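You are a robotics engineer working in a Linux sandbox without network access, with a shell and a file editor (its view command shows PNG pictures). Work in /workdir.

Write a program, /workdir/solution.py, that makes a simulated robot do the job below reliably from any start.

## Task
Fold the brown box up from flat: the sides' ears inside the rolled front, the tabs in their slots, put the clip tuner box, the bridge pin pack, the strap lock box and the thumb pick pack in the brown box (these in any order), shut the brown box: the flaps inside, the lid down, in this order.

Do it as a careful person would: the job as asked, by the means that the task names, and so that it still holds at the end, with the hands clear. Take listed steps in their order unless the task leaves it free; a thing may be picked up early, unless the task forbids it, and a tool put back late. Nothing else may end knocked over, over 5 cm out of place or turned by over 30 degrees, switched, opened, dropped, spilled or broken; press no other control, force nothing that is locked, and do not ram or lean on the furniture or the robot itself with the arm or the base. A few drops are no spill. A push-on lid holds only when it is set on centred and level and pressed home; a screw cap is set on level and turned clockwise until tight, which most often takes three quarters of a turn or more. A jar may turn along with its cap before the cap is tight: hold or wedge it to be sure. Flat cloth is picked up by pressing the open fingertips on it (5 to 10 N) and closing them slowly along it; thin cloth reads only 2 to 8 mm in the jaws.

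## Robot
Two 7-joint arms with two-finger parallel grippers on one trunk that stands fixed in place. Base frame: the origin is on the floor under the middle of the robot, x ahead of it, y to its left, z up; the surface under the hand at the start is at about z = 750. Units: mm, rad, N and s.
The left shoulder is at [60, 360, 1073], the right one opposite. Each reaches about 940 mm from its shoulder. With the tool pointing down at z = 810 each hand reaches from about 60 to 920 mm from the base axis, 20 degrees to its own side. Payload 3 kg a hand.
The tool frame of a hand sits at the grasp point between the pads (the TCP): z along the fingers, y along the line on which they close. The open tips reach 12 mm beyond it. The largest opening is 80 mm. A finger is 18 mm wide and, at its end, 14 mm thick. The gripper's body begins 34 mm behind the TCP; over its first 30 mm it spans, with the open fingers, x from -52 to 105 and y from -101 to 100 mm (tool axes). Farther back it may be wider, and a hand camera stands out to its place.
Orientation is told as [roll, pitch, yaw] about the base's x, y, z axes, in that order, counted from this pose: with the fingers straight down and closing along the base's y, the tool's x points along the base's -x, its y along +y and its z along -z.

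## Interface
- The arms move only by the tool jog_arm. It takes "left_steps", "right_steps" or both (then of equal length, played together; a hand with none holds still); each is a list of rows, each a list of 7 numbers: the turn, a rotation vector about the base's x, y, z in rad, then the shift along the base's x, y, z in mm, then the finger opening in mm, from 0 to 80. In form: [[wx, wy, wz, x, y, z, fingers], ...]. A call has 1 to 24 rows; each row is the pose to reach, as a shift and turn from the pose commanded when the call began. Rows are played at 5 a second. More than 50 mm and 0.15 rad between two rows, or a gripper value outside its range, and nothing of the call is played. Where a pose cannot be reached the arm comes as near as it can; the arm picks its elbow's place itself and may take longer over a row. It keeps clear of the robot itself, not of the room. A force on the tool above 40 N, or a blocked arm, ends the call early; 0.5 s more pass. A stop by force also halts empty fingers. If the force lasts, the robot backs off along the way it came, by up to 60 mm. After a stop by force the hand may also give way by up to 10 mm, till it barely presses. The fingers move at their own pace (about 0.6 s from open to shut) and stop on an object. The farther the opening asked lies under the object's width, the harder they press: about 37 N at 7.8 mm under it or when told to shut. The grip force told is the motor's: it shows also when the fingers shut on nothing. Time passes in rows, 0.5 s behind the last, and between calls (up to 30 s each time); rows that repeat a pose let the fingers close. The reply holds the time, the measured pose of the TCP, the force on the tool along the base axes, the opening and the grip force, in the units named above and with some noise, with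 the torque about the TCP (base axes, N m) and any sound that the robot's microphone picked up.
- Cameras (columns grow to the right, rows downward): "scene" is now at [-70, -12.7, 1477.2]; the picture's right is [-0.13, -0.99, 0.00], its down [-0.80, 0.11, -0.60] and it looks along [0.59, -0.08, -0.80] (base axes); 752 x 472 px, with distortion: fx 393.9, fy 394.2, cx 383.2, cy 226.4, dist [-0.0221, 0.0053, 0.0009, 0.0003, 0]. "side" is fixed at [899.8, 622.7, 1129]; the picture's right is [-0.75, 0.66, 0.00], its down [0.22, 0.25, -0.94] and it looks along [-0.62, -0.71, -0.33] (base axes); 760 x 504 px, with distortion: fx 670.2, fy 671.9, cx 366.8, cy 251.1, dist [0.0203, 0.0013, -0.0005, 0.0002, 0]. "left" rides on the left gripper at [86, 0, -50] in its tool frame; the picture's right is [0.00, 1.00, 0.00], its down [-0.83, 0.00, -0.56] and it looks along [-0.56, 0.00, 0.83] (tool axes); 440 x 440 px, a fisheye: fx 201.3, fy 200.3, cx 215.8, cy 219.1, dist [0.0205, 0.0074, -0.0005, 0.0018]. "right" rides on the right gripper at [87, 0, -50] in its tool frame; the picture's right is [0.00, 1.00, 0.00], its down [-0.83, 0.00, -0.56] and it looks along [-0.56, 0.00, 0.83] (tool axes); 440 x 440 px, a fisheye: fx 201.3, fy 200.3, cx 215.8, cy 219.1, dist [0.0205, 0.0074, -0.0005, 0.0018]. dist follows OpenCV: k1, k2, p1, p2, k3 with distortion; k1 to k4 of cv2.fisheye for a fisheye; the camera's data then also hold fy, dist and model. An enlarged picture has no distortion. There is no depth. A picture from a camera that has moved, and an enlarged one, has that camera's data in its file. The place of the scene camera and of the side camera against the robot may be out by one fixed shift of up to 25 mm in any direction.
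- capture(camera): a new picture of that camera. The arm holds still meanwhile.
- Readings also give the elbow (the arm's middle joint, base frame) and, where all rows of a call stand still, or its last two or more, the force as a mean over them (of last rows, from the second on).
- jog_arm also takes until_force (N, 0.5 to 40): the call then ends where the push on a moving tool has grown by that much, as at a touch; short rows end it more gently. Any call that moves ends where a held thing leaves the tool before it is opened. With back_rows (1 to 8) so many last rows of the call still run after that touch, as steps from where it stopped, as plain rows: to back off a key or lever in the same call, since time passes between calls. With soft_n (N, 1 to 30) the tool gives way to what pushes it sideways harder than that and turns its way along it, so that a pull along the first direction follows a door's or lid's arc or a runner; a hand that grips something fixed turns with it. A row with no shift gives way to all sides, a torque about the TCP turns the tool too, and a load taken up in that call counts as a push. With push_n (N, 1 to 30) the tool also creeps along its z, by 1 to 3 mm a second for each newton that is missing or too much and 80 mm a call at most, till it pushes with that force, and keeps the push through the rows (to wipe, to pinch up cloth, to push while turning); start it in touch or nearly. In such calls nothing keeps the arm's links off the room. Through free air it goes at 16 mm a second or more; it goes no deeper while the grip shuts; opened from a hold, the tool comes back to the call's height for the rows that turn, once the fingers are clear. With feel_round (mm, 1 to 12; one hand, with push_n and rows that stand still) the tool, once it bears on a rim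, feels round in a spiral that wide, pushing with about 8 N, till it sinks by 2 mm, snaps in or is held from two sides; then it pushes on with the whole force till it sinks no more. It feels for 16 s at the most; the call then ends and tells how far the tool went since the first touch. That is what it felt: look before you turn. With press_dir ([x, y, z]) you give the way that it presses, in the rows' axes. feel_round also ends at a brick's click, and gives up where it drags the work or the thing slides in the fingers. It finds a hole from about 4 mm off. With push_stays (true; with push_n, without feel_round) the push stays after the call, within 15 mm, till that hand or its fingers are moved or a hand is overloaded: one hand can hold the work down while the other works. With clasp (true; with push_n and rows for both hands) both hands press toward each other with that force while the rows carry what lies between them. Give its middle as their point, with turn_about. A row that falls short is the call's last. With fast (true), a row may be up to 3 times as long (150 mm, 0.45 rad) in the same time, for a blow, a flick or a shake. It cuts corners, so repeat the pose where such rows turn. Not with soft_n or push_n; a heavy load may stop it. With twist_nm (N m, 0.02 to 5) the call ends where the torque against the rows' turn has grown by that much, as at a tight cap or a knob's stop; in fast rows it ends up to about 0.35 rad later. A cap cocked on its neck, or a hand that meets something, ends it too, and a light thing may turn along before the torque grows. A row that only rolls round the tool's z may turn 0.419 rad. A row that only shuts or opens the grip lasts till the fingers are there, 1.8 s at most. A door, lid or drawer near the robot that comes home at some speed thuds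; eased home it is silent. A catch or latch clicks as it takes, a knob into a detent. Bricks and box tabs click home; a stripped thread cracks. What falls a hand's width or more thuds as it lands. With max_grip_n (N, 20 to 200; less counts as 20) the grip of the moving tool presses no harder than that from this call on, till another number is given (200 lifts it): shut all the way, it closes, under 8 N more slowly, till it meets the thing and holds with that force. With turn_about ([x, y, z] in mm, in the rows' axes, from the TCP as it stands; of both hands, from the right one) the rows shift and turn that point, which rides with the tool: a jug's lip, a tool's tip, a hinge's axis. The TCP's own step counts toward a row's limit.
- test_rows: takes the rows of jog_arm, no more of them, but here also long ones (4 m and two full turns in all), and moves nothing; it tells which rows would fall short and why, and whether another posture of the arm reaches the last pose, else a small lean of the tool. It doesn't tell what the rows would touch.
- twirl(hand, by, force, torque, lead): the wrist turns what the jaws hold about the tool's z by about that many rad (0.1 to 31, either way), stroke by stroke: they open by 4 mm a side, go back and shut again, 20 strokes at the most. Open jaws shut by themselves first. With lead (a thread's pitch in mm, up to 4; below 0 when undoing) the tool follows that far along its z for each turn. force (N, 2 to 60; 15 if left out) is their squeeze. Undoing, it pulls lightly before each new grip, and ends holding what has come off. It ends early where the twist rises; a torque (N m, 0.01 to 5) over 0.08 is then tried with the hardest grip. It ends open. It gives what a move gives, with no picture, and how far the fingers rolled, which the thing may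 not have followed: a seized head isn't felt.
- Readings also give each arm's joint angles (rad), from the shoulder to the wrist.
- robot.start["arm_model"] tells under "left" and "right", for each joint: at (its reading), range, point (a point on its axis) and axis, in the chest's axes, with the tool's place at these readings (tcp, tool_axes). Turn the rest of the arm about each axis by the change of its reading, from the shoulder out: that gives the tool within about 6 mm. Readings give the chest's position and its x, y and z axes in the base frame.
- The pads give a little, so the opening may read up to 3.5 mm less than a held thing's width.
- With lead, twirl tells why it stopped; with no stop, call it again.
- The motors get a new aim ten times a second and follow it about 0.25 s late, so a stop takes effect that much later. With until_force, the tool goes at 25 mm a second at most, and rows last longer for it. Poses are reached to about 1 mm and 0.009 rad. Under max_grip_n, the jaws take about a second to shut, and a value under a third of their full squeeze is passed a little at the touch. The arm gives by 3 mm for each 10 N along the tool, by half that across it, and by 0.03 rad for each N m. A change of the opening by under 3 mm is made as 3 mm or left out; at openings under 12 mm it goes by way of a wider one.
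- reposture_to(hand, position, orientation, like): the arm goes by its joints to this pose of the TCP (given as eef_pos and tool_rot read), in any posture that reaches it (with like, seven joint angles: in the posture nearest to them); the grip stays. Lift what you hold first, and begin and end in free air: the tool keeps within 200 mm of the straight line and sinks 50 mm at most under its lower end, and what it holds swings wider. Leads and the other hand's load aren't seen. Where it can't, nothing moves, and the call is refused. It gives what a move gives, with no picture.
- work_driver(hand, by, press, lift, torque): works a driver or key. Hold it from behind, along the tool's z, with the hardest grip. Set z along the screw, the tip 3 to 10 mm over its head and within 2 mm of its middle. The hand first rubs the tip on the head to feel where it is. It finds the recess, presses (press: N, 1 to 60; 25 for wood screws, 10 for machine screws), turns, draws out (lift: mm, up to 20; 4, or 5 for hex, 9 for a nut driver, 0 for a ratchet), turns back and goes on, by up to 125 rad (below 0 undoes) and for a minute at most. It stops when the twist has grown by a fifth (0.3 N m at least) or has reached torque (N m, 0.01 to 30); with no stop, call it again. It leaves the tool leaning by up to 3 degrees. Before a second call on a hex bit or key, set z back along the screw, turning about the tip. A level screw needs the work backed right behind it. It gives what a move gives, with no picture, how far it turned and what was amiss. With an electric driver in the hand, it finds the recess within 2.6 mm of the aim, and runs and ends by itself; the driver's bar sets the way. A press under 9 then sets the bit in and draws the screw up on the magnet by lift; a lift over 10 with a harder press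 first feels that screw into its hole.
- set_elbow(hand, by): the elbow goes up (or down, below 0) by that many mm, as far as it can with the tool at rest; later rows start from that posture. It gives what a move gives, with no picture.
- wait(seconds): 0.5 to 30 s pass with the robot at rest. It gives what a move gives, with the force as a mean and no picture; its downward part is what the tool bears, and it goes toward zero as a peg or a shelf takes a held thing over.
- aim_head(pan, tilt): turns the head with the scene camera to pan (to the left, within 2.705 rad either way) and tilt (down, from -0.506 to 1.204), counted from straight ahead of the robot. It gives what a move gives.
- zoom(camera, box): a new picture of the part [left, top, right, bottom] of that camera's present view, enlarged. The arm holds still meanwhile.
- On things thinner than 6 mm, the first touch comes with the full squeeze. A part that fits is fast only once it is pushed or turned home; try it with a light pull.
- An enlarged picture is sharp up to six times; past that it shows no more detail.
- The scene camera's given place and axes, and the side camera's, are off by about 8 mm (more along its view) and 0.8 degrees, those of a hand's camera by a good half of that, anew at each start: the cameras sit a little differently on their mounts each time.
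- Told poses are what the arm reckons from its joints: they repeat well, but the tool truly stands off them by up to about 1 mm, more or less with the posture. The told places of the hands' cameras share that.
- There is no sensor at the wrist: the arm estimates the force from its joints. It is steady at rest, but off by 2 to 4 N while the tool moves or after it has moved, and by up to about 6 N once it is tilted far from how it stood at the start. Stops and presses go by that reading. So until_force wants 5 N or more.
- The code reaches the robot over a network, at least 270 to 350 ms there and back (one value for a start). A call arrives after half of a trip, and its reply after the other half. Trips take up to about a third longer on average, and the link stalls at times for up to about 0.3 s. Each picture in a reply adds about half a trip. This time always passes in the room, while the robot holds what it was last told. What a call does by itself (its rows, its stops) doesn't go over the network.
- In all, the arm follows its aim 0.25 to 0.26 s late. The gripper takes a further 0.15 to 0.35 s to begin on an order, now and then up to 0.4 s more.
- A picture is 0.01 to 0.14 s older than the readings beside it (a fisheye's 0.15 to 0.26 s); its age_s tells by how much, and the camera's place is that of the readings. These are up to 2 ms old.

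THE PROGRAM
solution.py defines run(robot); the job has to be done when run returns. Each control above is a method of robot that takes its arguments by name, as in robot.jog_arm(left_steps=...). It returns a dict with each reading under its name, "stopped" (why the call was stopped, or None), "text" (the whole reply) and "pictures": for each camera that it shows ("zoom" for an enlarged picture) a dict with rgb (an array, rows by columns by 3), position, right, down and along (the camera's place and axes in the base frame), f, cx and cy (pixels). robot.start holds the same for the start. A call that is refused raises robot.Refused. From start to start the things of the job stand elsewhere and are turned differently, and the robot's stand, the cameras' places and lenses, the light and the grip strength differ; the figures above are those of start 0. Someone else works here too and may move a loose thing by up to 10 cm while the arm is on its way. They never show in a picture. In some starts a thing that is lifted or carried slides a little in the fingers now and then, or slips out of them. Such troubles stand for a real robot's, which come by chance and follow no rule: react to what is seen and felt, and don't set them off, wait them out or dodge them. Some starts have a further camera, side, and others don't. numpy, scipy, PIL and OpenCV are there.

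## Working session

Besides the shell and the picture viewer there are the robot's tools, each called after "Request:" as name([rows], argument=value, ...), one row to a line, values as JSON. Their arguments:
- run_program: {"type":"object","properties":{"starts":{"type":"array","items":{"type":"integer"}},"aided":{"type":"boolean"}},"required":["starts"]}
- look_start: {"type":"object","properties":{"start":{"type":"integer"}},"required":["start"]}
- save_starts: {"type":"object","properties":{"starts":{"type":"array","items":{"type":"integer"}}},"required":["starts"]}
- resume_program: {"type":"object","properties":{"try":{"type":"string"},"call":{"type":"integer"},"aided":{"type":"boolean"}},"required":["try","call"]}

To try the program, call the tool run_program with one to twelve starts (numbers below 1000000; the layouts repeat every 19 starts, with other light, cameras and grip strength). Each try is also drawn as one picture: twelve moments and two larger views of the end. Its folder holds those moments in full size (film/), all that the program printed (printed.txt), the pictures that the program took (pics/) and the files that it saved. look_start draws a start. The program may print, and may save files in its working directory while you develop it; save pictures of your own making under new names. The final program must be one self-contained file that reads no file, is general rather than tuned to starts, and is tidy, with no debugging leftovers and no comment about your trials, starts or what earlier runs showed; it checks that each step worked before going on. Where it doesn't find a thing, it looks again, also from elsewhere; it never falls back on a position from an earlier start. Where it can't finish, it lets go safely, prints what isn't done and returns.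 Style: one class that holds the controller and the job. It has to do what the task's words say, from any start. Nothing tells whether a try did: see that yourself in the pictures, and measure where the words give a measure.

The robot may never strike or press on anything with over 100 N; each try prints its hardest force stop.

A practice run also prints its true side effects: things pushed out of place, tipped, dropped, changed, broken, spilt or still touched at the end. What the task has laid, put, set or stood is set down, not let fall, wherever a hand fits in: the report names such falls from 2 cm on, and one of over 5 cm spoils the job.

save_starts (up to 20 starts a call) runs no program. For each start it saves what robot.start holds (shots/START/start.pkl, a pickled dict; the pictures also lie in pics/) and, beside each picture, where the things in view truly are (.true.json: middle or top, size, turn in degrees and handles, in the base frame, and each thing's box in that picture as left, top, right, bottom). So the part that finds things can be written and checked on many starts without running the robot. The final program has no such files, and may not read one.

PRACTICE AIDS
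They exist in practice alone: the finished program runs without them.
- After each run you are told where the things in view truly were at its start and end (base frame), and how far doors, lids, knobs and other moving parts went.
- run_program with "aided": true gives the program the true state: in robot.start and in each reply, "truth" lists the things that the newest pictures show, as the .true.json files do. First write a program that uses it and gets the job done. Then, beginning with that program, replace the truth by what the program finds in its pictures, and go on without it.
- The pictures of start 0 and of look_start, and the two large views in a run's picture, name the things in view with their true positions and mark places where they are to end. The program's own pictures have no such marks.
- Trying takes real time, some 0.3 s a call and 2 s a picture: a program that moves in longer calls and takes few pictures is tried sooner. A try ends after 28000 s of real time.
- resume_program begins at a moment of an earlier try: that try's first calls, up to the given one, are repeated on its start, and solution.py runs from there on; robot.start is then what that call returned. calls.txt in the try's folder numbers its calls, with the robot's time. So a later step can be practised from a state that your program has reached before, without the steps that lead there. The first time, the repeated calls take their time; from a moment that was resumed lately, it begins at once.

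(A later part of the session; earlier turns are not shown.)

```bash
cd /workdir/fin; cat geo.py pose.py
```

```text
"""Folds a mailer box up from flat, packs four small goods into it and shuts it.

Box frame: origin under the middle of the box's floor, +y toward the lid, +x away from
the robot ("far"), z up from the bench.  Lengths are in mm, angles in degrees.
A pose is (position of the TCP, tool axes, finger opening).
"""
from contextlib import suppress
from functools import partial

import cv2
import numpy as np
from scipy.spatial.transform import Rotation

LEFT, RIGHT = HANDS = ('left', 'right')
FAR, BACK, NEAR, FRONT = 0, 90, 180, -90        # bearings in the box frame
DOWN = np.diag([-1., 1., -1.])                  # tool axes with the fingers straight down
UP = np.array([0., 0., 1.])

# The blank: hinge lines, panel depths and half the thickness of the board.
SIDE_X, WING_X, EAR_Y = 68.6, 64.5, 88.2
FRONT_Y, TOP_Y, INNER_Y, BACK_Y, LID_Y, FLAP_Y = -91.7, -141.6, -148.5, 91.7, 141.6, 314.5
SIDE_D, WING_D, HALF = 49.4, 40.5, 1.4

BENCH_Z = 750
SHOULDER = {LEFT: (60, 360), RIGHT: (60, -360)}
# Joint angles with both elbows swung to the left, so that the wrists can lean every way.
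POSTURE = {LEFT: [-1.82, 1.05, 1.79, 2.63, -1.12, 1.22, -.77], RIGHT: [-1, -.8, 1.36, 2.58, .96, 1.04, -1.9]}
ELBOW_OUT = [1.9, -.9, -1.5, 2.45, -1, 1.07, -.6]  # the right arm, swung away from the lid and the left arm
CARRY_Z = {LEFT: 90, RIGHT: 61}                    # the left hand carries over the lid's raised flap

# Where a hand's shut fingertips can stand against the far outline of the flat blank.
CONTACTS = {LEFT: ((71.3, 336), (120.7, 280), (120.7, 235), (120.7, 192), (131.8, 120)),
            RIGHT: ((80.8, -162), (131.8, -115), (133.3, -70), (133.3, -30), (133.3, 10))}

# name: (length, width, height), colour against white, size along y in the box, place in the box
GOODS = {
    'clip tuner box': ((62, 45, 18), (-.24, -.31), 45, (-22.5, -31.5)),
    'bridge pin pack': ((55, 36, 16), (0, .02), 55, (35.5, -26.5)),
    'thumb pick pack': ((50, 40, 17), (-.22, .12), 50, (-33, 36.5)),
    'strap lock box': ((56, 42, 18), (.48, .02), 42, (25, 42)),
}

# Colours as log ratios (red/green, green/blue), and how far each camera may sit off its told place.
WOOD, GLARE_FROM_WOOD, CARD_FROM_WOOD, WHITE_FROM_CARD = (.46, .31), (-.15, -.17), (-.28, -.02), (-.15, -.26)
CAMERA_ERROR = {'scene': np.array([16, 16, 18, .8, .8, .8]),
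                LEFT: np.array([4, 4, 7, .5, .5, .5]), RIGHT: np.array([4, 4, 7, .5, .5, .5])}


def mirrored(half):
    return half + [(-x, y) for x, y in half[::-1]]


# name: (parent, point on the hinge, hinge axis, outline when flat)
PANELS = {
    'floor': (None, (0, 0), (1, 0), mirrored([(SIDE_X, FRONT_Y), (SIDE_X, BACK_Y)])),
    'front': ('floor', (0, FRONT_Y), (-1, 0), mirrored([(69, TOP_Y), (69, FRONT_Y)])),
    'top': ('front', (0, TOP_Y), (-1, 0), mirrored([(67, INNER_Y), (67, TOP_Y)])),
    'inner': ('top', (0, INNER_Y), (-1, 0), mirrored(
        [(20, -197), (22, -200.5), (53, -200.5), (55, -197), (63, -197), (66, INNER_Y)])),
    'back': ('floor', (0, BACK_Y), (1, 0), mirrored([(68, BACK_Y), (68, LID_Y)])),
    'lid': ('back', (0, LID_Y), (1, 0), mirrored([(WING_X, LID_Y), (WING_X, FLAP_Y)])),
    'flap': ('lid', (0, FLAP_Y), (1, 0), mirrored([(59, FLAP_Y), (47.5, 356)])),
}
for name, g in (('far', 1), ('near', -1)):
    PANELS[name + ' side'] = ('floor', (g * SIDE_X, 0), (0, -g), [
        (g * x, y) for x, y in ((SIDE_X, -88), (118, -88), (118, 88), (SIDE_X, 88))])
    PANELS[name + ' wing'] = ('lid', (g * WING_X, 0), (0, -g), [
        (g * x, y) for x, y in ((WING_X, 147.6), (73, 149.6), (82, 155.6), (89.6, 164.2), (98, 178),
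                                (105.4, 193.6), (105.4, 291.2), (WING_X, 307.8))])
    for end, f, tip in ((' front ear', -1, 149), (' back ear', 1, 145.5)):
        PANELS[name + end] = (name + ' side', (0, f * EAR_Y), (f, 0), [
            (g * x, f * y) for x, y in ((71.5, EAR_Y), (116.5, EAR_Y), (116.5, tip - 20),
                                        (106.5, tip), (71.5, tip))])

ROLLED = dict.fromkeys(('front', 'top', 'inner', 'near side', 'far side', 'near front ear', 'far front ear'), 90)
SPRUNG = {'front': 52, 'top': 52, 'inner': 64}   # the rolled front while it is not latched
SHUT = {'back': 90, 'lid': 91, 'flap': 89}


def vec(*values):
    return np.array(values, float)


def cos_sin(angle):
    return np.cos(np.radians(angle)), np.sin(np.radians(angle))


def rot(rotvec):
    return cv2.Rodrigues(np.asarray(rotvec, float))[0]


def rotvec(matrix):
    return Rotation.from_matrix(matrix).as_rotvec()


def rx(angle):
    return rot((np.radians(angle), 0, 0))


def ry(angle):
    return rot((0, np.radians(angle), 0))


def rz(angle):
    return rot((0, 0, np.radians(angle)))


# ---------------------------------------------------------------- poses of a hand

def tool(yaw=0, lean=0, toward=0):
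    """Tool axes: fingers down and turned by yaw, the hand's body then leaned toward a bearing."""
    return rz(toward) @ ry(lean) @ rz(yaw - toward) @ DOWN


def facing(out, lean):
    """Tool axes with the camera and the lean toward a bearing, and the fingers spread across it."""
    return tool(out + 180, lean, out)


def yaw_and_lean(hand, axes):
    """Tool axes as a yaw within the wrist's range and a lean as a rotation vector."""
    axis = np.cross(-UP, axes[:, 2])
    lean = axis * np.arctan2(np.linalg.norm(axis), -axes[2, 2]) / (np.linalg.norm(axis) + 1e-12)
    upright, lowest = rot(-lean) @ axes @ DOWN, -115 if hand == RIGHT else -255
    return (np.degrees(np.arctan2(upright[1, 0], upright[0, 0])) - lowest) % 360 + lowest, lean


def at(point, axes, spot, opening):
    """The pose that puts a spot of the tool at a point."""
    return vec(*point) - axes @ spot, axes, opening


def tips(x, y, out, lean, opening, z):
    """The pose with the fingertips over a point and their lowest edge at height z."""
    return at((x, y, z + 7 * cos_sin(lean)[1]), facing(out, lean), (0, 0, 12), opening)


def pressing(pin):
    """Poses that pin board to the bench with about 20 N; pin gives the pose for a height."""
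    return [pin(2 * HALF + z) for z in (12, 4, 1, -3.6, -7.2, -7.2)]


def against(hinge, out, angle, depth, lean, opening, overlap=14, bite=3.5, floor=2.5, flip=False):
    """The pose with the fingers' sides on the outer face of a panel that rises at an angle.

    The tips reach past the panel's edge by overlap, press in by bite and stay above floor.
    With flip, the camera is on the panel's side of the hand.
    """
    outward, (c, s), (cl, sl) = vec(*cos_sin(out), 0), cos_sin(angle), cos_sin(lean)
    along, normal = c * outward + s * UP, s * outward - c * UP
    finger, across = sl * outward + cl * UP, cl * outward - sl * UP
    if angle < 90 - lean:
        point = hinge + depth * along + HALF * normal - overlap * finger - bite * outward / cl
    else:
        point = hinge + (depth - overlap) * along + (HALF - bite + max(0, -15 * across @ normal)) * normal
    point = point + finger * max(0, floor - (point + 16 * across)[2]) / cl
    return at(point, tool(out if flip else out + 180, lean, out), (8.8 if flip else -8.8, 0, 12), opening)


def shifted(pose, x=0, y=0, z=0):
    return pose[0] + (x, y, z), *pose[1:]


def opened(pose, opening):
    return *pose[:2], opening


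def hinged(pose, y, angle, z=HALF):
    """The pose turned about a hinge that runs along x."""
    return (0, y, z) + rx(angle) @ (pose[0] - (0, y, z)), rx(angle) @ pose[1], pose[2]


def in_base(frame, pose):
    return to_base(frame, pose[0]), rz(frame['yaw']) @ pose[1], pose[2]


def in_frame(frame, pose):
    return to_frame(frame, pose[0]), rz(-frame['yaw']) @ pose[1], pose[2]


def arc(first, last, step=13):
    return np.linspace(first, last, int(np.ceil(abs(last - first) / step)) + 1)


FRONT_GRIP = vec(0, -88.3, 32), tool(), 0
SIDE_GRIP = vec(69.5, -60, 40), facing(FRONT, 30), 0


def roomy(hand, frame, pose):
    """The pose, moved away from the robot if the arm would be cramped there."""
    x, y, _ = to_frame(frame, (*SHOULDER[hand], 0)) - pose[0]
    return shifted(pose, max(0, x + np.sqrt(max(0, 340 ** 2 - y ** 2))))


def home(hand, frame):
    """The pose from which a hand looks at the box from its own end."""
    if hand == RIGHT:
        return roomy(hand, frame, tips(40, -190, FRONT, 0, 80, 180))
    return roomy(hand, frame, tips(40, 390 - 2 * max(0, reach_to(hand, frame, 40, 390) - 730), BACK, 0, 80, 180))


def waypoint(hand, frame, pose):
    """An upright pose between a hand's home and a pose, clear of the other hand's way."""
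    (x, y, z), axes, opening = pose
    if hand == RIGHT:
        x, y = .6 * vec(x, y) + .4 * home(hand, frame)[0][:2]
    else:
        x, y = x + 25 * np.sign(x), min(y + 170, home(hand, frame)[0][1])
    return roomy(hand, frame, (vec(x, y, max(z, 120) + 20), tool(yaw_and_lean(hand, axes)[0]), opening))


def on_flap(pose, flap, lid, pull=0):
    """A pose on the flat flap, carried along as the flap folds and as the lid rises and is pulled outward."""
    return hinged(shifted(hinged(pose, FLAP_Y, flap), y=pull), BACK_Y, lid)


def flap_grip(opening=0, back=0):
    return vec(0, FLAP_Y + 27 + back, HALF), rx(-90) @ tool(), opening


def on_lid(angle, distance, out=0):
    """A point of the lid, at a distance from its hinge, when it has swung up by an angle."""
    wall, along = vec(0, *cos_sin(min(90, .68 * angle))), vec(0, *cos_sin(angle))
    return (0, BACK_Y, HALF) + (LID_Y - BACK_Y) * wall + distance * along + out * vec(0, along[2], -along[1])


def on_top(angle, lean, distance=71, astride=True):
    """The pose with one fingertip on the back of the lid and the other one behind it, or with both together."""
    point = on_lid(angle, distance, HALF + max(0, 15.3 * cos_sin(180 - angle - lean)[1]))
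    return at(point, tool(0, lean, BACK), (0, -40, 12), 80) if astride else at(point, facing(BACK, lean), (8.8, 0, 12), 0)


def fingertip(out, y, z, lean):
    """The pose with the shut fingers coming from the front or the back, their leading edge at a point."""
    return at((0, y, z), facing(out, lean), (-8.8, 0, 12), 0)


# ---------------------------------------------------------------- room on the bench

def frame_at(frame, x, y, yaw=0):
    x, y, _ = to_base(frame, (x, y, 0))
    return {'x': x, 'y': y, 'yaw': frame['yaw'] + yaw}


def place_in(frame, other):
    """Where one frame lies in another: x, y and yaw."""
    return *to_frame(frame, (other['x'], other['y'], 0))[:2], other['yaw'] - frame['yaw']


def reach_to(hand, frame, x=0, y=0):
    return np.linalg.norm(to_base(frame, (x, y, 0))[:2] - SHOULDER[hand])


def swept(frames):
    """Points of the flat blank at each of its places."""
    points = np.vstack([*[points[::2, 0] for points in BORDERS.values()], np.linspace((0, -90, 0), (0, 310, 0), 12)])
    return np.concatenate([to_base(frame, points) for frame in frames])


def with_room(frame):
    """Places of the blank that together cover the room which the fingers need round it."""
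    return [frame_at(frame, x, y) for x in (-25, 0, 25) for y in (-15, 15)]


def meets(points, frame, length, width):
    """Whether one of the points lies in a rectangle round a frame."""
    return np.any(np.all(np.abs(to_frame(frame, points)[:, :2]) < (length / 2, width / 2), 1))


def beside_blank(hand, contact, gap, z):
    """The pose with the fingertips a gap off their contact on the outline of the flat blank."""
    return tips(contact[0] + gap * np.sign(contact[0]), contact[1], FRONT if hand == RIGHT else BACK, 0, 0, z)


def behind_blank(shift, gap, z):
    """The pose with two fingertips on the end of the flat blank from which it is shifted lengthwise."""
    return tips(0, -209.3 - gap, FRONT, 0, 60, z) if shift > 0 else tips(0, 364.8 + gap, BACK, 0, 60, z)


def fingertips(frame, pose):
    place, axes, opening = pose
    ys = opening / 2 + vec(0, 8, 16)
    return to_base(frame, place + vec(*[(x, y, 12) for x in (-9, 9) for y in (*ys, *-ys)]) @ axes.T)


def hooking_range(edge):
    """How far from the bench's edge the box may lie for a finger to get under its near side, clear of the robot's stand."""
    return np.clip(307 - edge['x'], 80, 95), 102


def slide_plan(box, edge):
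    """The blank's places as it is pushed sideways to the edge, and the pairs of contacts that can do it.

    Friction acts as if at y = 55 with a radius of gyration of 150.
    """
    def side(force):
        return 1 if force > -1400 else -1

    x, y, yaw = place_in(edge, frame_at(box, 0, 55))
    push, twist = (x + 1 - np.mean(hooking_range(edge))) / cos_sin(yaw / 2)[0], np.radians(yaw) * 150 ** 2
    dx, dy = push * vec(*cos_sin(yaw / 2))
    frames = [frame_at(frame_at(edge, x - k * dx, y - k * dy, (1 - k) * yaw), 0, -55) for k in np.linspace(0, 1, 6)]
    return frames, [{LEFT: (left[0] * side((55 - right[1]) * push - twist), left[1]),
                     RIGHT: (right[0] * side((left[1] - 55) * push + twist), right[1])}
                    for left in CONTACTS[LEFT] for right in CONTACTS[RIGHT] if left[1] - right[1] > 185]


def work_place(box, edge):
    """The place near the blank's own at which both hands reach all of its panels."""
    def strain(frame):
        return sum(max(0, excess) ** 2 for excess in (
            reach_to(LEFT, frame, 40, 390) - 740, reach_to(RIGHT, frame, 0, 240) - 770, -110 - frame['y'],
            325 - reach_to(LEFT, frame, -77, 225), 297 - reach_to(RIGHT, frame, -115, -125),
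            345 - reach_to(RIGHT, frame, 0, -195)))

    y = place_in(edge, slide_plan(box, edge)[0][-1])[1]
    x = np.clip(405 + min(to_frame(edge, (*SHOULDER[hand], 0))[0] for hand in HANDS), 100, 160)
    return frame_at(edge, x, y + min(range(-200, 201, 10), key=lambda k: strain(frame_at(edge, x, y + k)) + 2 * abs(k)))


def needed_lean(hand, place):
    """How far a hand has to lean away from its shoulder to reach a place on the bench."""
    return 4 * round(np.interp(reach_to(hand, place), (235, 320, 755, 857), (28, 0, 0, -24)) / 4)


def outward_yaw(hand, place):
    return np.degrees(np.arctan2(place['y'] - SHOULDER[hand][1], place['x'] - SHOULDER[hand][0]))


def grips_on(name, good, yaw, lean):
    """The two frames on one of the goods, the one nearer to a yaw first, in which the fingers close along y."""
    length, width, _ = GOODS[name][0]
    quarters = sorted(range(-6, 7), key=lambda k: abs(good['yaw'] + 90 * k - yaw))[:2]
    return [{**good, 'yaw': good['yaw'] + 90 * k, 'lean': lean, 'across': (width, length)[k % 2],
             'along': (length, width)[k % 2]} for k in quarters]


def over_good(grip, z, opening):
    """In a grip frame, the pose that holds one of the goods at height z."""
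    return vec(0, 0, 19 + z), tool(0, grip['lean'], FAR), opening


def good_outline(name, good):
    return to_base(good, border(good_corners(name, {'x': 0, 'y': 0, 'yaw': 0})[:, :2], 6)[:, 0])
```

```bash
cd /workdir/fin; cat see.py
```

```text
# ---------------------------------------------------------------- the model of the box

def border(outline, step):
    """Points along an outline, each with the direction of its edge and the panel's normal."""
    corners = np.array([(x, y, HALF) for x, y in outline])
    rows = []
    for a, b in zip(corners, np.roll(corners, -1, 0)):
        length = np.linalg.norm(b - a)
        count = max(1, round(length / step))
        rows += [(a + (b - a) * (i + .5) / count, (b - a) / length, UP) for i in range(count)]
    return np.array(rows)


def polygon(outline):
    """An outline with extra corners, so that it bends with a fisheye's picture."""
    corners = np.array([(x, y, HALF) for x, y in outline])
    return np.concatenate([np.linspace(a, b, 1 + int(np.linalg.norm(b - a) / 25), endpoint=False)
                           for a, b in zip(corners, np.roll(corners, -1, 0))])


BORDERS = {name: border(panel[3], 6) for name, panel in PANELS.items()}
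POLYGONS = {name: polygon(panel[3]) for name, panel in PANELS.items()}


def panel_frames(box):
    """For each panel the turn and shift that take it from flat to its place in the base frame.

    A box is a dict of x, y, yaw and the angles of the panels that are folded.
    """
    frames = {None: (rz(box['yaw']), vec(box['x'], box['y'], BENCH_Z))}
    for name, (parent, point, axis, _) in PANELS.items():
        turn = rot(np.radians(box.get(name, 0)) * vec(*axis, 0))
        axes, shift = frames[parent]
        point = vec(*point, HALF)
        frames[name] = axes @ turn, shift + axes @ (point - turn @ point)
    return frames


def box_borders(box):
    """Places, edge directions and normals of the border points of all panels."""
    frames = panel_frames(box)
    rows = np.concatenate([points @ frames[name][0].T + (frames[name][1], (0, 0, 0), (0, 0, 0))
                           for name, points in BORDERS.items()])
    return np.moveaxis(rows, 1, 0)


def box_polygons(box):
    frames = panel_frames(box)
    return [points @ frames[name][0].T + frames[name][1] for name, points in POLYGONS.items()]


def to_base(frame, points):
    return np.asarray(points, float) @ rz(frame['yaw']).T + (frame['x'], frame['y'], BENCH_Z)


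def to_frame(frame, points):
    return (np.asarray(points, float) - (frame['x'], frame['y'], BENCH_Z)) @ rz(frame['yaw'])


def rectangle(x0, x1, y0, y1, z=0):
    return vec((x0, y0, z), (x1, y0, z), (x1, y1, z), (x0, y1, z))


def good_corners(name, place, z=0):
    length, width, _ = GOODS[name][0]
    return to_base(place, rectangle(-length / 2, length / 2, -width / 2, width / 2, z))


# ---------------------------------------------------------------- pictures

def project(view, points):
    """Pixels at which a picture shows points of the base frame."""
    x, y, z = np.moveaxis((points - view['position']) @ view['axes'], -1, 0)
    if view.get('model') == 'fisheye':
        r = np.hypot(x, y) + 1e-9
        t = np.arctan2(r, z)
        k = t * np.polyval([*view['dist'][::-1], 1], t * t) / r
        u, v = x * k, y * k
    else:
        u, v = x / np.maximum(z, 1), y / np.maximum(z, 1)
        if view.get('model') == 'radial':
            k1, k2, p1, p2, k3 = view['dist']
            r2 = np.minimum(u * u + v * v, 4)
            k = 1 + r2 * (k1 + r2 * (k2 + r2 * k3))
            u, v = (u * k + 2 * p1 * u * v + p2 * (r2 + 2 * u * u),
                    v * k + p1 * (r2 + 2 * v * v) + 2 * p2 * u * v)
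    return np.stack([view['cx'] + view['f'] * u, view['cy'] + view.get('fy', view['f']) * v], -1)


def sample(image, pixels):
    values = cv2.remap(image, pixels.reshape(len(pixels), -1, 2).astype(np.float32), None, cv2.INTER_LINEAR)
    return values.reshape(pixels.shape[:-1] + image.shape[2:])


def paint(shape, polygons):
    mask = np.zeros(shape[:2], np.uint8)
    for corners in polygons:
        cv2.fillPoly(mask, [np.clip(corners * 16, -1e5, 1e5).round().astype(np.int32)], 1, shift=4)
    return mask.astype(np.float32)


def chroma(rgb):
    """Log ratios red/green and green/blue, which shade leaves nearly unchanged."""
    logs = np.log(rgb + 3)
    return logs[..., :2] - logs[..., 1:]


def likeness(colours, colour, limit=.25):
    return np.clip(1.2 * (1 - np.linalg.norm(colours - colour, axis=-1) / limit), 0, 1).astype(np.float32)


def commonest(colours, guess, radius):
    """The middle of the cluster of colours next to the guess."""
    for limit in (radius, radius * .7, radius * .5):
        near = colours[np.linalg.norm(colours - guess, axis=1) < limit]
        if len(near) > 100:
            guess = np.median(near, 0)
    return vec(*guess)


def make_view(camera, picture, card=None):
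    """A picture with its camera, and maps of where it shows board, bench or something else."""
    view = {key: picture[key] for key in ('f', 'fy', 'cx', 'cy', 'model', 'dist') if key in picture}
    rgb = cv2.GaussianBlur(picture['rgb'].astype(np.float32), (0, 0), .7)
    rows, columns = np.indices(rgb.shape[:2])
    seen = np.ones(rgb.shape[:2], bool)
    if camera in HANDS:
        seen = ((np.hypot(columns - view['cx'], rows - view['cy']) < .475 * len(rgb))
                & (rows < view['cy'] + .65 * view['f']))
    colours, lit = chroma(rgb), seen & (rgb.max(2) > 30)
    some = colours[::2, ::2][lit[::2, ::2]]
    if card is None:
        card = commonest(some, commonest(some, WOOD, .2) + CARD_FROM_WOOD, .09)
    wood = card - CARD_FROM_WOOD
    tones = np.vstack([np.linspace(card, wood, 6), np.linspace(wood + (.05, 0), wood + GLARE_FROM_WOOD, 5)])
    gaps = np.array([np.hypot(*np.moveaxis(colours - tone, -1, 0)) for tone in tones])
    other = np.clip(gaps.min(0) / .12 - .75, 0, 1)
    view.update(camera=camera, position=vec(*picture['position']), rgb=rgb, colour=card,
                axes=np.array([picture['right'], picture['down'], picture['along']], float).T,
                card=likeness(colours, card) * lit, wood=((1 - other) * (gaps.argmin(0) > 2) * lit).astype(np.float32),
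                other=(other * seen).astype(np.float32), seen=seen.astype(np.float32))
    view['light'] = np.average(rgb.mean(2), weights=view['wood'] + 1e-6)
    view['cloth'] = ((colours[..., 1] > card[1] + .5) & lit).astype(np.float32)
    return view


def corrected(view, error):
    """The view with its camera shifted and turned in its own axes."""
    return {**view, 'position': view['position'] + view['axes'] @ error[:3],
            'axes': view['axes'] @ rot(np.radians(error[3:]))}


def board_map(view):
    """Positive where a view shows board, negative where it surely does not."""
    return np.where(view['card'] > .5, view['card'], -view['wood'] - view['other'] / 4)


def grid(frame, xs, ys, z=0):
    """Points of a level plane in the base frame; rows go along the frame's y, columns along its x."""
    x, y = np.meshgrid(xs, ys)
    return to_base(frame, np.stack([x, y, np.full(x.shape, z)], -1))


def box_mask(view, box):
    return paint(view['seen'].shape, [project(view, points) for points in box_polygons(box)])


def search_box(views, box, reach, turn, step=5):
    """The place, within reach and turn of the given one, at which the box covers most board."""
    ticks = np.arange(-reach - 380, reach + 381, step)
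    ground = grid(box, ticks, ticks)
    best = -np.inf, box
    maps = [sample(board_map(view), project(view, ground)) for view in views]
    for yaw in np.arange(-turn, turn + 1, 3):
        score = 0
        for view, board in zip(views, maps):
            shadows = [points + (points - view['position']) * ((points[:, 2:] - BENCH_Z) / (view['position'][2] - points[:, 2:]))
                       for points in box_polygons({**box, 'yaw': box['yaw'] + yaw})]
            size = 2 * (380 // step) + 1
            shape = paint((size, size), [to_frame(box, points)[:, :2] / step + size // 2 for points in shadows])
            score = score + cv2.matchTemplate(board, 2 * shape - cv2.dilate(shape, np.ones((7, 7))), cv2.TM_CCORR)
        _, top, _, (column, row) = cv2.minMaxLoc(score)
        if top > best[0]:
            x, y, _ = to_base(box, (column * step - reach, row * step - reach, 0))
            best = top, {**box, 'x': x, 'y': y, 'yaw': box['yaw'] + yaw}
    return best[1]


def likeliest(views, box, changes):
    """The box with that change by which it covers most board and least bench; earlier ones go first."""
    maps = [board_map(view) for view in views]
    scores = [sum(np.sum(box_mask(view, {**box, **change}) * board) for view, board in zip(views, maps)) - 3 * i
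              for i, change in enumerate(changes)]
    return {**box, **changes[np.argmax(scores)]}


def match_edges(view, box, reach):
    """Pairs the box's outline with edges between board and bench within reach mm of it."""
    place, along, normal = box_borders(box)
    mask, pixels = box_mask(view, box), project(view, place)
    tangent = project(view, place + along) - pixels
    across = tangent[:, ::-1] * (1, -1) / (np.linalg.norm(tangent, axis=1, keepdims=True) + 1e-9)
    ahead, behind = sample(mask, pixels + 2.5 * across), sample(mask, pixels - 2.5 * across)
    across *= np.where(ahead < behind, 1, -1)[:, None]
    face = HALF * np.sign(np.sum((project(view, place + normal) - pixels) * across, 1, keepdims=True))
    pixels = project(view, place + face * normal)
    span = np.clip(reach * view['f'] / np.linalg.norm(place - view['position'], axis=1), 1.5, 25)[:, None]
    steps = np.arange(-np.ceil(span.max()) - 3, np.ceil(span.max()) + 3.1, .5)
    lines = pixels[:, None] + steps[:, None] * across[:, None]
    drop = cv2.filter2D(sample(view['card'], lines), -1, vec(.5, 1, 1, 1, .5, 0, -.5, -1, -1, -1, -.5)[None] / 4)
    best = np.argmax(drop * (1 - .3 * np.abs(steps) / span) * (np.abs(steps) <= span), 1)
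    low, peak, high = (drop[np.arange(len(best)), np.clip(best + k, 0, len(steps) - 1)] for k in (-1, 0, 1))
    offset = steps[best] + np.clip(.25 * (high - low) / np.maximum(2 * peak - low - high, 1e-3), -.5, .5)
    edges = pixels + offset[:, None] * across
    outline = (np.minimum(ahead, behind) < .05) & (np.maximum(ahead, behind) > .9)
    plain = np.minimum(*[sample(view['card'] + view['wood'], pixels + k * across) for k in (3, -3)]) > .6
    found = np.flatnonzero(outline & (peak > .3) & (sample(view['wood'], edges + 3 * across) > .6))
    return found, face[found], edges[found], across[found], np.sum(outline & plain)


def fit_box(views, box, names, cameras=(), reaches=(14, 9, 6, 4, 3, 3)):
    """Fits the named values of the box, and corrections of the named cameras, to the views.

    Gives the box, the corrections and the share of the visible outline that agrees.
    """
    def unpack(values):
        errors = dict(zip(cameras, values[len(names):].reshape(-1, 6)))
        return ({**box, **dict(zip(names, values))}, errors,
                [corrected(view, errors.get(view['camera'], np.zeros(6))) for view in views])

    def misses(values):
        guess, _, seen = unpack(values)
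        place, _, normal = box_borders(guess)
        return np.concatenate([np.sum((project(view, place[i] + face * normal[i]) - edges) * across, 1)
                               for view, (i, face, edges, across, _) in zip(seen, matches)])

    start = values = np.concatenate([[box.get(name, 0) for name in names], np.zeros(6 * len(cameras))])
    prior = np.concatenate([np.full(len(names), 15), *[CAMERA_ERROR[name] for name in cameras]]) ** -2.
    for reach in reaches:
        guess, _, seen = unpack(values)
        matches = [match_edges(view, guess, reach) for view in seen]
        miss, step = misses(values), np.zeros(len(values))
        slopes = np.array([misses(values + unit / 10) - miss for unit in np.eye(len(values))]).T * 10
        for scale in (reach / 2, reach / 3, reach / 4, reach / 4):
            weighted = slopes.T / (2 + 2 * ((miss + slopes @ step) / scale) ** 2) ** 2
            step = -np.linalg.solve(weighted @ slopes + np.diag(prior), weighted @ miss + prior * (values - start))
        values = values + step
    agreeing = np.sum(np.abs(miss + slopes @ step) < 1.5)
    return *unpack(values)[:2], agreeing / max(60, sum(match[4] for match in matches))


def find_edge(views, box):
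    """The bench's front edge: a frame on it, beside the box, with x pointing into the bench."""
    def scan(frame, yaws, xs):
        found = []
        for yaw in yaws:
            turned = {**frame, 'yaw': frame['yaw'] + yaw}
            points, rise = grid(turned, xs, np.arange(-280, 600, 8)), 0
            for view in views:
                pixels = project(view, points)
                wood, known = sample(view['wood'], pixels), sample(view['seen'] - view['card'], pixels) > .5
                gap = round(3 / (xs[1] - xs[0])) + 1
                rise = rise + np.sum((wood[:, gap:] - wood[:, :-gap]) * known[:, gap:] * known[:, :-gap], 0)
            rise = np.convolve(rise, (1, 1, 1), 'same')
            x, y, _ = to_base(turned, ((xs[rise.argmax()] + xs[rise.argmax() + gap]) / 2, 0, 0))
            found.append((rise.max(), {**turned, 'x': x, 'y': y}))
        return max(found, key=lambda pair: pair[0])

    _, edge = scan(box, np.arange(-45, 46), np.arange(-400, 40, 4))
    return scan(edge, np.arange(-1.5, 1.6, .25), np.arange(-14, 15))


def room_behind(box, points):
    """How far the lid's end of the flat blank can advance before it is under each point; below 0 where it is already."""
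    x, y, _ = to_frame(box, points).T
    return y - np.interp(abs(x), (47, 59, 64, 107, 108), (360, 319, 312, 296, -1e3))


def lying_on(views, box):
    """Points at which all views show a thing other than cloth on the far half of the blank's lid."""
    points = grid(box, np.arange(0, 108, 2), np.arange(180, 360, 2), 3)
    points = points[np.min([sample(view['other'] - view['cloth'], project(view, points)) for view in views], 0) > .5]
    return points[room_behind(box, points) < 0]


def off_colour(tints, name, palest, deepest):
    """How far colours against white are from the shades of one of the goods."""
    colour = vec(*GOODS[name][1])
    return np.linalg.norm(tints - np.clip(tints @ colour / (colour @ colour), palest, deepest)[..., None] * colour, axis=-1)


def find_good(view, name, around, reach, step=2.5, turns=range(0, 180, 6)):
    """The best match for one of the goods lying within reach of a point: its score and its place."""
    height = GOODS[name][0][2]
    frame, half = {'x': around[0], 'y': around[1], 'yaw': 0}, round(62 / step)
    ticks = np.arange(-half - round(reach / step), half + round(reach / step) + 1) * step
    pixels = project(view, grid(frame, ticks, ticks, height))
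    other, seen, rgb = (sample(view[key], pixels) for key in ('other', 'seen', 'rgb'))
    white = view['colour'] + WHITE_FROM_CARD
    other = other * np.clip(2 - off_colour(chroma(rgb) - white, name, 0, 4) / .25, 0, 1).astype(np.float32)
    other = cv2.morphologyEx(other, cv2.MORPH_CLOSE, np.ones((round(6 / step) | 1,) * 2))
    mean = cv2.blur(rgb, (round(30 / step) | 1,) * 2)[half:-half, half:-half]
    off = {key: off_colour(chroma(mean) - white, key, .55, 1.2) for key in GOODS}
    doubt = (3 * np.maximum(off[name] - .12, 0) + 5 * (off[name] - np.min([*off.values()], 0))
             + np.maximum(1.25 - mean.mean(2) / view['light'], 0))
    sight = view['position'] - to_base(frame, (0, 0, 0))
    foot = np.clip(sight[:2] * height / sight[2], -18, 18)
    best = -np.inf, None
    for yaw in turns:
        top = (good_corners(name, {'x': 0, 'y': 0, 'yaw': yaw})[:, :2]).astype(np.float32)
        hull = cv2.convexHull(np.vstack([top, top + foot.astype(np.float32)]))[:, 0]
        shape = cv2.resize(paint((8 * half + 4,) * 2, [hull * 4 / step + 4 * half + 1.5]), None, fx=.25, fy=.25,
                           interpolation=cv2.INTER_AREA)
        ring = cv2.dilate(shape, np.ones((2 * round(7 / step) + 1,) * 2)) - shape
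        rim = shape - cv2.erode(shape, np.ones((2 * round(7 / step) + 1,) * 2))
        kernel = (rim / rim.sum() + shape / shape.sum()) / 2 - ring / ring.sum()
        _, score, _, (column, row) = cv2.minMaxLoc(cv2.matchTemplate(other + (1 - seen) / 2, kernel, cv2.TM_CCORR) - doubt)
        if score > best[0]:
            best = score, {'x': around[0] + ticks[half + column], 'y': around[1] + ticks[half + row], 'yaw': yaw}
    if step > 1:
        return find_good(view, name, (best[1]['x'], best[1]['y']), 14, 1, best[1]['yaw'] + np.arange(-12, 13, 1.5))
    return best
```

```bash
cd /workdir/fin; cat dev.py show.py mk.sh
```

```text
# ================================================================ development only
import glob, pickle, time, traceback, json
cv2.setNumThreads(1)
AB = lambda n: ''.join(w[0] if len(n.split()) > 1 else w[:2] for w in n.split())


def tname(n):
    n = n.replace('brown box ', '').replace('right ', 'far ').replace('left ', 'near ').replace('lid wing', 'wing')
    return {'front wall': 'front', 'wall top': 'top', 'inner wall': 'inner', 'back wall': 'back', 'lid flap': 'flap'}.get(n, n)


class Spy:
    def __init__(s, robot, job):
        s.r, s.job, s.start, s.Refused = robot, job, robot.start, robot.Refused

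    def __getattr__(s, name):
        def call(**kw):
            try:
                r = getattr(s.r, name)(**kw)
            except s.Refused as e:
                s.job.log('  REFUSED', name, str(e)[:200]); raise
            s.job.saw(name, kw, r)
            return r
        return call


class Dev(BoxPacker):
    STOP = SRC = None; SHOTS = ()

    def PRE(s): s.look({})

    def __init__(s, robot):
        s.f = open('log.txt', 'w'); s.T = {}; s.fresh = set(); s.finished = []; s.hist = {}; s.now = 0; s.peak = {}; s.looks = []; s.pics = []; s.scams = {}; s.n = 0
        start = robot.start
        if 'left_eef_pos' not in start: start = robot.start = robot.wait(seconds=.5)
        super().__init__(Spy(robot, s))
        s.saw('start', {}, start)
        if start['time_s'] > .6:
            key = (start['time_s'], *start['left_eef_pos'], *start['right_eef_pos'])
            for f in sorted(glob.glob('/workdir/runs/*/state.pkl'))[::-1]:
                try: H = pickle.load(open(f, 'rb'))
                except Exception: continue
                k = [k for k in H if np.abs(np.subtract(k, key)).max() < .6]
                if k:
                    s.__dict__.update(H[k[-1]]); s.log('resumed', f[-28:], s.finished[-1:]); s.views = [s.view(h) for h in HANDS]; break
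            else:
                H = pickle.load(open(f'/workdir/runs/{s.SRC}/state.pkl', 'rb')); aims = s.aims
                s.__dict__.update([v for k, v in H.items() if k[0] <= start['time_s']][-1]); s.aims = aims
                s.log('resumed loosely', s.finished[-1:]); s.PRE()

    def log(s, *a):
        print(*[np.round(x, 1) if isinstance(x, (np.ndarray, float)) else x for x in a], file=s.f, flush=True)

    def saw(s, name, kw, r):
        s.now = r.get('time_s', s.now)
        for t in r.get('truth') or []:
            if r.get('pictures'): s.T[tname(t['name'])] = t; s.fresh.add(tname(t['name']))
        for c, p in (r.get('pictures') or {}).items():
            if c in HANDS: s.pics.append((c, {**p, 'rgb': cv2.imencode('.png', p['rgb'])[1]}))
            elif c != 'zoom': s.scams[c] = {**p, 'rgb': np.zeros(p['rgb'].shape[:2] + (0,))}
        for h in HANDS:
            if h + '_ft_force' in r: s.peak[h] = max(s.peak.get(h, 0), np.linalg.norm(r[h + '_ft_force']))
        if 'right_joint angles' in r: s.q2 = min(getattr(s, 'q2', 9), r['right_joint angles'][1])
        extra = [l[:170] for l in r['text'].split('\n') if 'out of reach' in l or l.startswith('heard')]
        if name == 'set_elbow': extra.append(f"elbow {kw['hand']} {kw['by']:.0f} -> {r[kw['hand'] + '_elbow']}")
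        if r.get('stopped') and not ('until_force' in kw and 'limit' not in r['stopped']): extra.append(r['stopped'][:90])
        if extra:
            where = [f.name + ':' + str(f.lineno) for f in traceback.extract_stack() if f.name not in ('call', 'saw', 'play', 'move', 'travel', 'logged', 'ease_elbows')][-1]
            s.log('  !', s.now, where, *extra)
            if s.box and not extra[0].startswith('heard'): s.hands(r)

    def hands(s, r=None):
        r = r or s.reading
        s.log('    ', *[f"{h[0]}{np.round(to_frame(s.box, r[h + '_eef_pos'])).astype(int)} w{r[h + '_width']} F{np.round(rz(-s.box['yaw']) @ r[h + '_ft_force']).astype(int)} q{np.round(r[h + '_joint angles'], 1)}" for h in HANDS])

    def shot(s, name, p=(0, 60, 50), half=300):
        c = 'side' if 'side' in s.scams else 'scene'; cam = s.scams[c]; P = to_base(s.box, p)
        u, v = project({**cam, 'axes': np.array([cam['right'], cam['down'], cam['along']]).T}, P)
        k = half * cam['f'] / np.linalg.norm(P - cam['position']); H, W = cam['rgb'].shape[:2]
        s.fresh = set()
        try: r = s.robot.zoom(camera=c, box=[int(max(0, u - k)), int(max(0, v - k * H / W)), int(min(W, u + k)), int(min(H, v + k * H / W))])
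        except s.robot.Refused: return
        s.n += 1; cv2.imwrite(f'v_{s.n:02d}{name}.jpg', r['pictures']['zoom']['rgb'][:, :, ::-1])
        b = s.T.get('brown box')
        s.log('  shot', s.n, name, *[f"{AB(n)}={s.T[n]['now']:.0f}" for n in PANELS if n in s.fresh and 'now' in s.T[n]], b and np.round(to_frame(s.box, b['centre'])), b and b['yaw'] - round(s.box['yaw']))

    def move(s, *a, **k):
        super().move(*a, **k)
        who = traceback.extract_stack()[-2].name
        if who in s.SHOTS: s.shot(who[:9]); s.hands()
        if who == 'fold_flap' and list(a[0]) == [LEFT] and s.width(LEFT) > 45 and len(a[0][LEFT]) == 1:
            p, axes, _ = s.aim(LEFT); s.shot('flap', p, 120); t = s.T.get('flap')
            s.log('  flap', 'flap' in s.fresh, t and (to_frame(s.box, t['centre']) - p) @ axes)

    def true_box(s):
        b = s.T.get('brown box')
        if not b or 'brown box' not in s.fresh: return None
        return {'x': b['centre'][0], 'y': b['centre'][1], 'yaw': b['yaw'], **{n: s.T[n]['now'] for n in PANELS if n in s.fresh and 'now' in s.T[n]}}

    def report(s, before, expected):
        t = s.true_box(); x, y, yaw = place_in(s.edge, s.box)
        o = [f'at({x:.0f},{s.box["y"]:.0f},{yaw:.1f})']
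        if before: o.append('moved(%.0f,%.0f,%.1f)' % place_in(before, s.box))
        if t: o.append('err(%.1f,%.1f,%.1f)' % place_in(t, s.box))
        o += [f"{AB(n)}={s.box.get(n, 0):.0f}" + (f"/{t[n]:.0f}" if t and n in t else '') for n in PANELS if n in expected or t and n in t and abs(t[n] - s.box.get(n, 0)) > 9]
        s.log('  look', s.now, *o, f'q{LAST[0]:.2f}', 'F%.0f,%.0f' % (s.peak[LEFT], s.peak[RIGHT]), f'q2={s.q2:.2f}' * (s.q2 < -1.4)); s.q2 = 9; s.peak = {h: 0 for h in HANDS}

    def look(s, expected):
        s.fresh = set(); before = dict(s.box)
        try: super().look(expected)
        finally:
            s.looks.append(dict(pics=s.pics[-2:], before=before, expected=expected, truth=s.true_box(), T=dict(s.T), errors=s.errors, card=s.card, box=dict(s.box))); s.pics = []
            pickle.dump(s.looks, open('looks.pkl', 'wb')); s.report(before, expected)

    def spot(s, name, views, around=None, reach=300):
        old = s.goods.get(name); ok = super().spot(name, views, around, reach); t = s.T.get(name); g = s.goods.get(name)
        e = t and g and (*place_in({'x': t['centre'][0], 'y': t['centre'][1], 'yaw': 0}, g)[:2], (g['yaw'] - t['yaw'] + 90) % 180 - 90)
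        if around is not None or not ok and not old or ok and old and np.hypot(*place_in(old, g)[:2]) > 15 or e and name in s.fresh and np.hypot(*e[:2]) > 8:
            s.log('  spot', AB(name), ok, reach, f'{BEST[0]:.2f}', g and 'at(%.0f,%.0f,%.0f)' % place_in(s.box, g), e and 'err(%.1f,%.1f,%.1f)' % e, '' if name in s.fresh else 'stale')
        BEST[0] = 0
        return ok

    def carry(s, name, grip, target, floor=0):
        if not floor: s.log('  park', AB(name), 'from(%.0f,%.0f,%.0f)' % place_in(s.box, grip), 'to(%.0f,%.0f,%.0f)' % place_in(s.box, target), 'lean%.0f' % grip['lean'])
        return super().carry(name, grip, target, floor)

    def skim(s, fingers):
        z = super().skim(fingers); s.log('  skim', *map(float, z.values())); return z

    def push_sideways(s):
        s.log('  contacts', *s.contacts().values()); super().push_sideways()

    def survey(s):
        if s.work: return
        super().survey(); s.report(None, {})
        s.log('  edge', np.array(place_in({'x': 0, 'y': 0, 'yaw': s.edge['yaw']}, s.edge)[0]), float(s.edge['yaw']), 'work(%.0f,%.0f)' % (s.work['x'], s.work['y']), len(s.goods))
        s.mark('survey')

    def mark(s, what):
        s.finished.append(what); l = s.reading = s.robot.wait(seconds=.5)
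        s.hist[(l['time_s'], *l['left_eef_pos'], *l['right_eef_pos'])] = pickle.loads(pickle.dumps({k: getattr(s, k) for k in ('aims', 'errors', 'box', 'edge', 'work', 'card', 'goods', 'clicks', 'bumps', 'overlying', 'posture', 'finished', 'T', 'scams')}))
        pickle.dump(s.hist, open('state.pkl', 'wb')); s.log('MARK', l['time_s'], what)

    def achieve(s, what, done, step, expected=None, attempts=3):
        key = what + ' ' + ','.join(map(str, (expected or {}).values()))
        if 'clear' in what: key = None
        if key in s.finished or 'roll' in what and s.clicks: return
        def logged():
            try: step()
            except RuntimeError as e:
                s.log('  TROUBLE', str(e)[:80]); s.hands(); s.shot('trouble'); raise
        super().achieve(what, done, logged, expected, attempts)
        if key: s.mark(key)
        if s.STOP and s.STOP in what: raise SystemExit


LAST, BEST, _fit, _good = [0], [0], fit_box, find_good
def fit_box(*a, **k):
    r = _fit(*a, **k); LAST[0] = r[2]; return r
def find_good(*a, **k):
    r = _good(*a, **k); BEST[0] = max(BEST[0], r[0]); return r


def run(robot):
    job = Dev(robot)
    try: job.run()
    except SystemExit: pass
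    except Exception: job.log(traceback.format_exc())
    if job.box: job.shot('end')
    job.log('END', job.now, round(time.process_time()))

"""show.py RUN [start ...] [-t N] [-p pattern]: logs of a batch; montage of shots in /tmp/v.png"""
import sys,glob,os,re,cv2,numpy as np
a=sys.argv[1:];opt={}
for k in('-t','-p','-g'):
    if k in a: i=a.index(k);opt[k]=a[i+1];del a[i:i+2]
run=a[0] if a and a[0]!='-' else sorted(glob.glob('/workdir/runs/*'))[-1].split('/')[-1][:3]
ds=sorted(glob.glob(f'/workdir/runs/{int(run):03d}_*'),key=lambda d:int(d.split('start')[-1]))
if a[1:]: ds=[d for d in ds if d.split('start')[-1] in a[1:]]
fs=[]
for d in ds:
    C={}
    if os.path.exists(d+'/calls.txt'): C={l.split()[1]:l.split()[0] for l in open(d+'/calls.txt') if ' wait' in l}
    L=open(d+'/log.txt').read().rstrip().split('\n') if os.path.exists(d+'/log.txt') else []
    o=[]
    for l in L:
        if l.startswith('MARK'):
            t=l.split()[1];m=f" #{C.get(t,'?')} "+' '.join(l.split()[2:])[:22].replace('fold the ','')
            if o and o[-1].startswith('  look'): o[-1]+=m;continue
            l='MARK'+m
        o.append(l)
    if '-g' in opt: o=[l for l in o if re.search(opt['-g'],l)]
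    print('==',d.split('/')[-1]);print('\n'.join(l.replace('  look ',' ') for l in o[-int(opt.get('-t',999)):]))
    fs+=[f for f in sorted(glob.glob(d+'/v_*.jpg')) if re.search(opt.get('-p','.'),os.path.basename(f))]
if fs:
    fs=fs[:20];n=len(fs);c=1 if n==1 else 2 if n<=4 else 3 if n<=9 else 4;w=min(700,1400//c);h=w*2//3;ims=[]
    for f in fs:
        im=cv2.imread(f);k=min(w/im.shape[1],h/im.shape[0]);im=cv2.resize(im,None,fx=k,fy=k,interpolation=cv2.INTER_AREA);o=np.zeros((h,w,3),np.uint8);o[:im.shape[0],:im.shape[1]]=im[:h,:w]
        cv2.putText(o,f.split('start')[-1][:-4].replace('/v_',' '),(5,18),0,.55,(0,255,255),2);ims.append(o)
    while len(ims)%c: ims.append(ims[0]*0)
    cv2.imwrite('/tmp/v.png',np.vstack([np.hstack(ims[i:i+c]) for i in range(0,len(ims),c)]))
#!/bin/bash
# mk.sh            -> final program;  mk.sh dev ["python lines"] -> with the logging subclass
cd /workdir/fin; cat geo.py see.py pose.py job.py > P.py
if [ "$1" = dev ]; then (cat P.py dev.py; echo "$2") > ../solution.py; else cp P.py ../solution.py; fi
python3 -c "import ast;ast.parse(open('/workdir/solution.py').read())"; wc -l ../solution.py
```

```bash
cd /workdir/fin; python3 show.py 095 23
```

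```text
== 095_start23
 23.4 at(139,-121,-7.5) err(0.6,1.3,0.5) q0.98 F2,4 
  edge 266.7 0.0 work(427,-78) 4
MARK #11 survey
  park tpp from(-41,423,34) to(-48,446,-82) lean0
  spot tpp True 130 0.81 at(-41,425,124) err(0.5,0.3,0.0) 
 74.4 at(139,-121,-7.5) moved(-0,0,-0.0) err(0.5,1.4,0.5) q0.96 F2,4 
  park bpp from(-143,391,18) to(-88,522,16) lean16
  spot bpp True 130 0.84 at(-145,391,107) err(-1.3,-0.9,0.0) 
 107.0 at(139,-121,-7.6) moved(-0,0,-0.0) err(0.3,1.5,0.4) q0.97 F2,3 
  skim 0.4
 124.4 at(144,-82,-7.5) moved(0,-1,0.0) err(0.4,1.6,0.5) q0.96 F2,4 
  contacts (71.3, 336) (80.8, -162)
  skim 0.0 0.9
 148.3 at(93,-81,-0.2) moved(3,-2,-0.2) err(0.6,1.6,-0.2) q0.95 F2,3  #59 bring the blank to the
 172.3 at(96,-82,-0.3) moved(3,-0,-0.0) err(1.3,2.3,-0.3) ns=34 q0.97 F22,5  #69 near side 44
 192.8 at(156,-81,0.7) moved(-4,1,1.0) err(1.4,1.9,-0.2) q0.97 F3,4  #78 push the blank back
  ! 210.5 tilt:1126 right hand out of reach, approached as far as the arm can: row 10 (row 10: the arm would meet the robot's body; short by 12.0 mm and 0.035 rad)
     l[86 28 17] w80.0 F[-1  1 20] q[-0.3  1.4  1.2  1.7 -1.2  1.2 -1.8] r[-43  61 113] w0.0 F[-4 -2  0] q[-0.4 -1.7  1.9  2.6  1.8  0.8  0.1]
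 219.2 at(157,-81,1.1) moved(1,-0,0.3) err(1.5,1.9,0.1) fs=13 q0.97 F22,4 q2=-1.72 #89 far side 16
 243.3 at(157,-81,1.1) moved(-0,0,-0.0) err(1.3,2.0,0.1) fs=48 q0.98 F4,21  #100 far side 50
 272.8 at(158,-81,1.2) moved(2,-0,0.2) err(1.1,1.7,0.3) fw=17/18 q0.96 F23,5  #112 far wing 18
  ! 286.0 enter:781 elbow left -55 -> [226.1, 473.0, 1330.1]
     l[-79 225  82] w60.0 F[-2  1  1] q[-1.   0.6  1.4  2.8 -1.3  0.6  1.6] r[135  62  79] w0.0 F[-1 -1  0] q[-1.8 -1.1  2.   1.6  1.1  1.6 -0. ]
 302.2 at(158,-83,1.1) moved(-1,-1,-0.1) err(1.3,1.4,0.2) nw=17 q0.96 F32,4  #125 near wing 18
 345.0 at(163,-82,1.8) moved(5,0,0.6) err(1.6,2.0,-0.2) fw=93/92 nw=90 q0.90 F23,18  #142 near wing and
 385.9 at(166,-83,2.7) moved(3,-1,0.9) err(0.8,1.0,-0.3) fs=81/81 ns=81 q0.87 F20,21  #159 near side and
 415.6 at(166,-83,2.7) moved(0,-0,0.0) err(0.9,1.6,-0.3) ffe=83/80 nfe=84/83 q0.83 F24,4  #169 near front ea
 445.8 at(169,-85,2.8) moved(3,-2,0.1) err(1.5,0.7,-0.2) fr=18/17 q0.81 F6,28  #183 front 18
  ! 479.5 press:1253 stopped in row 4 (right hand): the held thing left the tool; the commanded pose is now the
     l[ 69 134 117] w29.7 F[-2 -3  1] q[-0.8  1.   1.2  2.3 -1.1  0.6 -0.3] r[ -1 -72  25] w9.2 F[ 0 -3 -2] q[-1.3 -0.9  2.   2.5  1.4  0.8 -0.5]
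  ! 482.1 press:1253 heard: click, click
 495.9 at(169,-68,2.9) moved(1,0,0.2) err(2.0,-0.3,-0.0) fr=90/89 to=90/89 in=90/90 q0.82 F4,7  #205 roll the front in 52,5
 531.5 at(159,-80,0.3) moved(-1,1,0.3) err(2.1,0.2,0.3) fbe=84 nbe=85 q0.79 F3,5  #221 near back ear
  shot 1 flap fr=90 to=88 in=92 li=-2 fl=0 fs=89 fw=90 ffe=90 ns=89 nfe=90 [ -2. -13.  66.] 0.0
  flap True [ 4.9 14.1  6.5]
 571.0 at(168,-81,-0.6) moved(-5,0,-0.6) err(1.6,1.4,-0.5) fl=57/62 q0.78 F4,5  #241 flap 62
  spot bpp True 130 0.81 at(-51,488,100) err(0.1,-0.4,1.0) 
  spot bpp True 80 0.89 at(39,-27,89) err(3.1,-1.1,-0.5) 
 603.4 at(168,-81,-0.5) moved(0,-0,0.0) err(1.6,1.2,-0.5) q0.80 F3,3  #258 pack the bridge pin pa
  spot tpp True 130 0.79 at(-21,407,-1) err(1.1,-2.4,-1.5) 
  spot bpp True 80 0.90 at(39,-26,91) err(3.1,-0.8,1.0) 
  spot tpp True 80 0.88 at(-35,39,89) err(0.1,0.7,-1.5) 
 635.9 at(168,-81,-0.7) moved(-0,0,-0.1) err(1.3,0.5,0.3) q0.82 F3,4  #275 pack the thumb pick pa
  spot slb True 130 0.86 at(46,-316,170) err(4.9,-0.1,0.5) 
  spot bpp True 80 0.89 at(40,-26,89) err(3.8,-0.5,-0.5) 
  spot tpp True 80 0.85 at(-31,41,92) err(3.3,2.5,1.5) 
  spot slb True 80 0.75 at(25,45,4) err(5.3,3.0,3.0) 
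 665.7 at(168,-80,-0.7) moved(0,0,-0.0) err(1.7,1.0,0.3) q0.87 F3,5  #292 pack the strap lock bo
  park ctb from(-80,-309,25) to(-44,-332,-8) lean8
  spot ctb True 130 0.88 at(-80,-310,115) err(0.9,1.9,1.0) 
 691.4 at(168,-80,-0.7) moved(-0,-0,0.1) err(1.7,0.9,0.4) q0.82 F3,5 
  spot ctb True 130 0.85 at(-45,-327,82) err(0.9,4.1,0.0) 
  spot ctb True 80 0.78 at(-24,-31,-1) err(2.2,-0.1,-0.5) 
  spot bpp True 80 0.78 at(40,-26,91) err(4.2,-0.1,1.0) 
  spot tpp True 80 0.85 at(-32,39,91) err(2.7,1.4,0.0) 
  spot slb True 80 0.74 at(24,45,4) err(4.7,3.4,3.0) 
 718.3 at(168,-80,-0.7) moved(0,0,0.0) err(1.8,1.0,0.4) q0.82 F2,4  #323 pack the clip tuner bo
 757.0 at(170,-81,-0.3) moved(2,-1,0.3) err(2.0,0.5,-0.3) ba=11 li=23/-0 q0.92 F7,6  #339 raise the lid 32,6
  ! 771.6 swing_creased_lid:1469 stopped in row 4 (right hand): the force on the tool passed its limit at 63 N (the reading
     l[  1 254  57] w0.0 F[-1  1  2] q[-1.4  1.4  1.1  2.6 -1.4  0.5 -0.7] r[   1 -129   60] w9.0 F[ 0 -4  0] q[ 1.8 -1.1 -2.   2.6 -1.3  0.4 -0.7]
  TROUBLE stopped in row 4 (right hand): the force on the tool passed its limit at 63 N (t
     l[  1 254  57] w0.0 F[-1  1  2] q[-1.4  1.4  1.1  2.6 -1.4  0.5 -0.7] r[   1 -129   60] w9.0 F[ 0 -4  0] q[ 1.8 -1.1 -2.   2.6 -1.3  0.4 -0.7]
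  shot 2 trouble fr=90 to=86 in=93 li=15 fl=97 fs=90 fw=90 ffe=90 nw=90 nfe=90 [ -1. -26.   1.] 0.0
 784.3 at(173,-81,0.0) moved(0,0,0.0) err(4.0,36.0,0.0) ba=11 li=23 fl=57/64 q0.40 F3,4 
  shot 3 end fr=89 to=86 in=93 fl=64 fs=90 fw=90 ffe=90 nfe=90 [ -4. -36.   1.] 0.0
END 796.5 111
```

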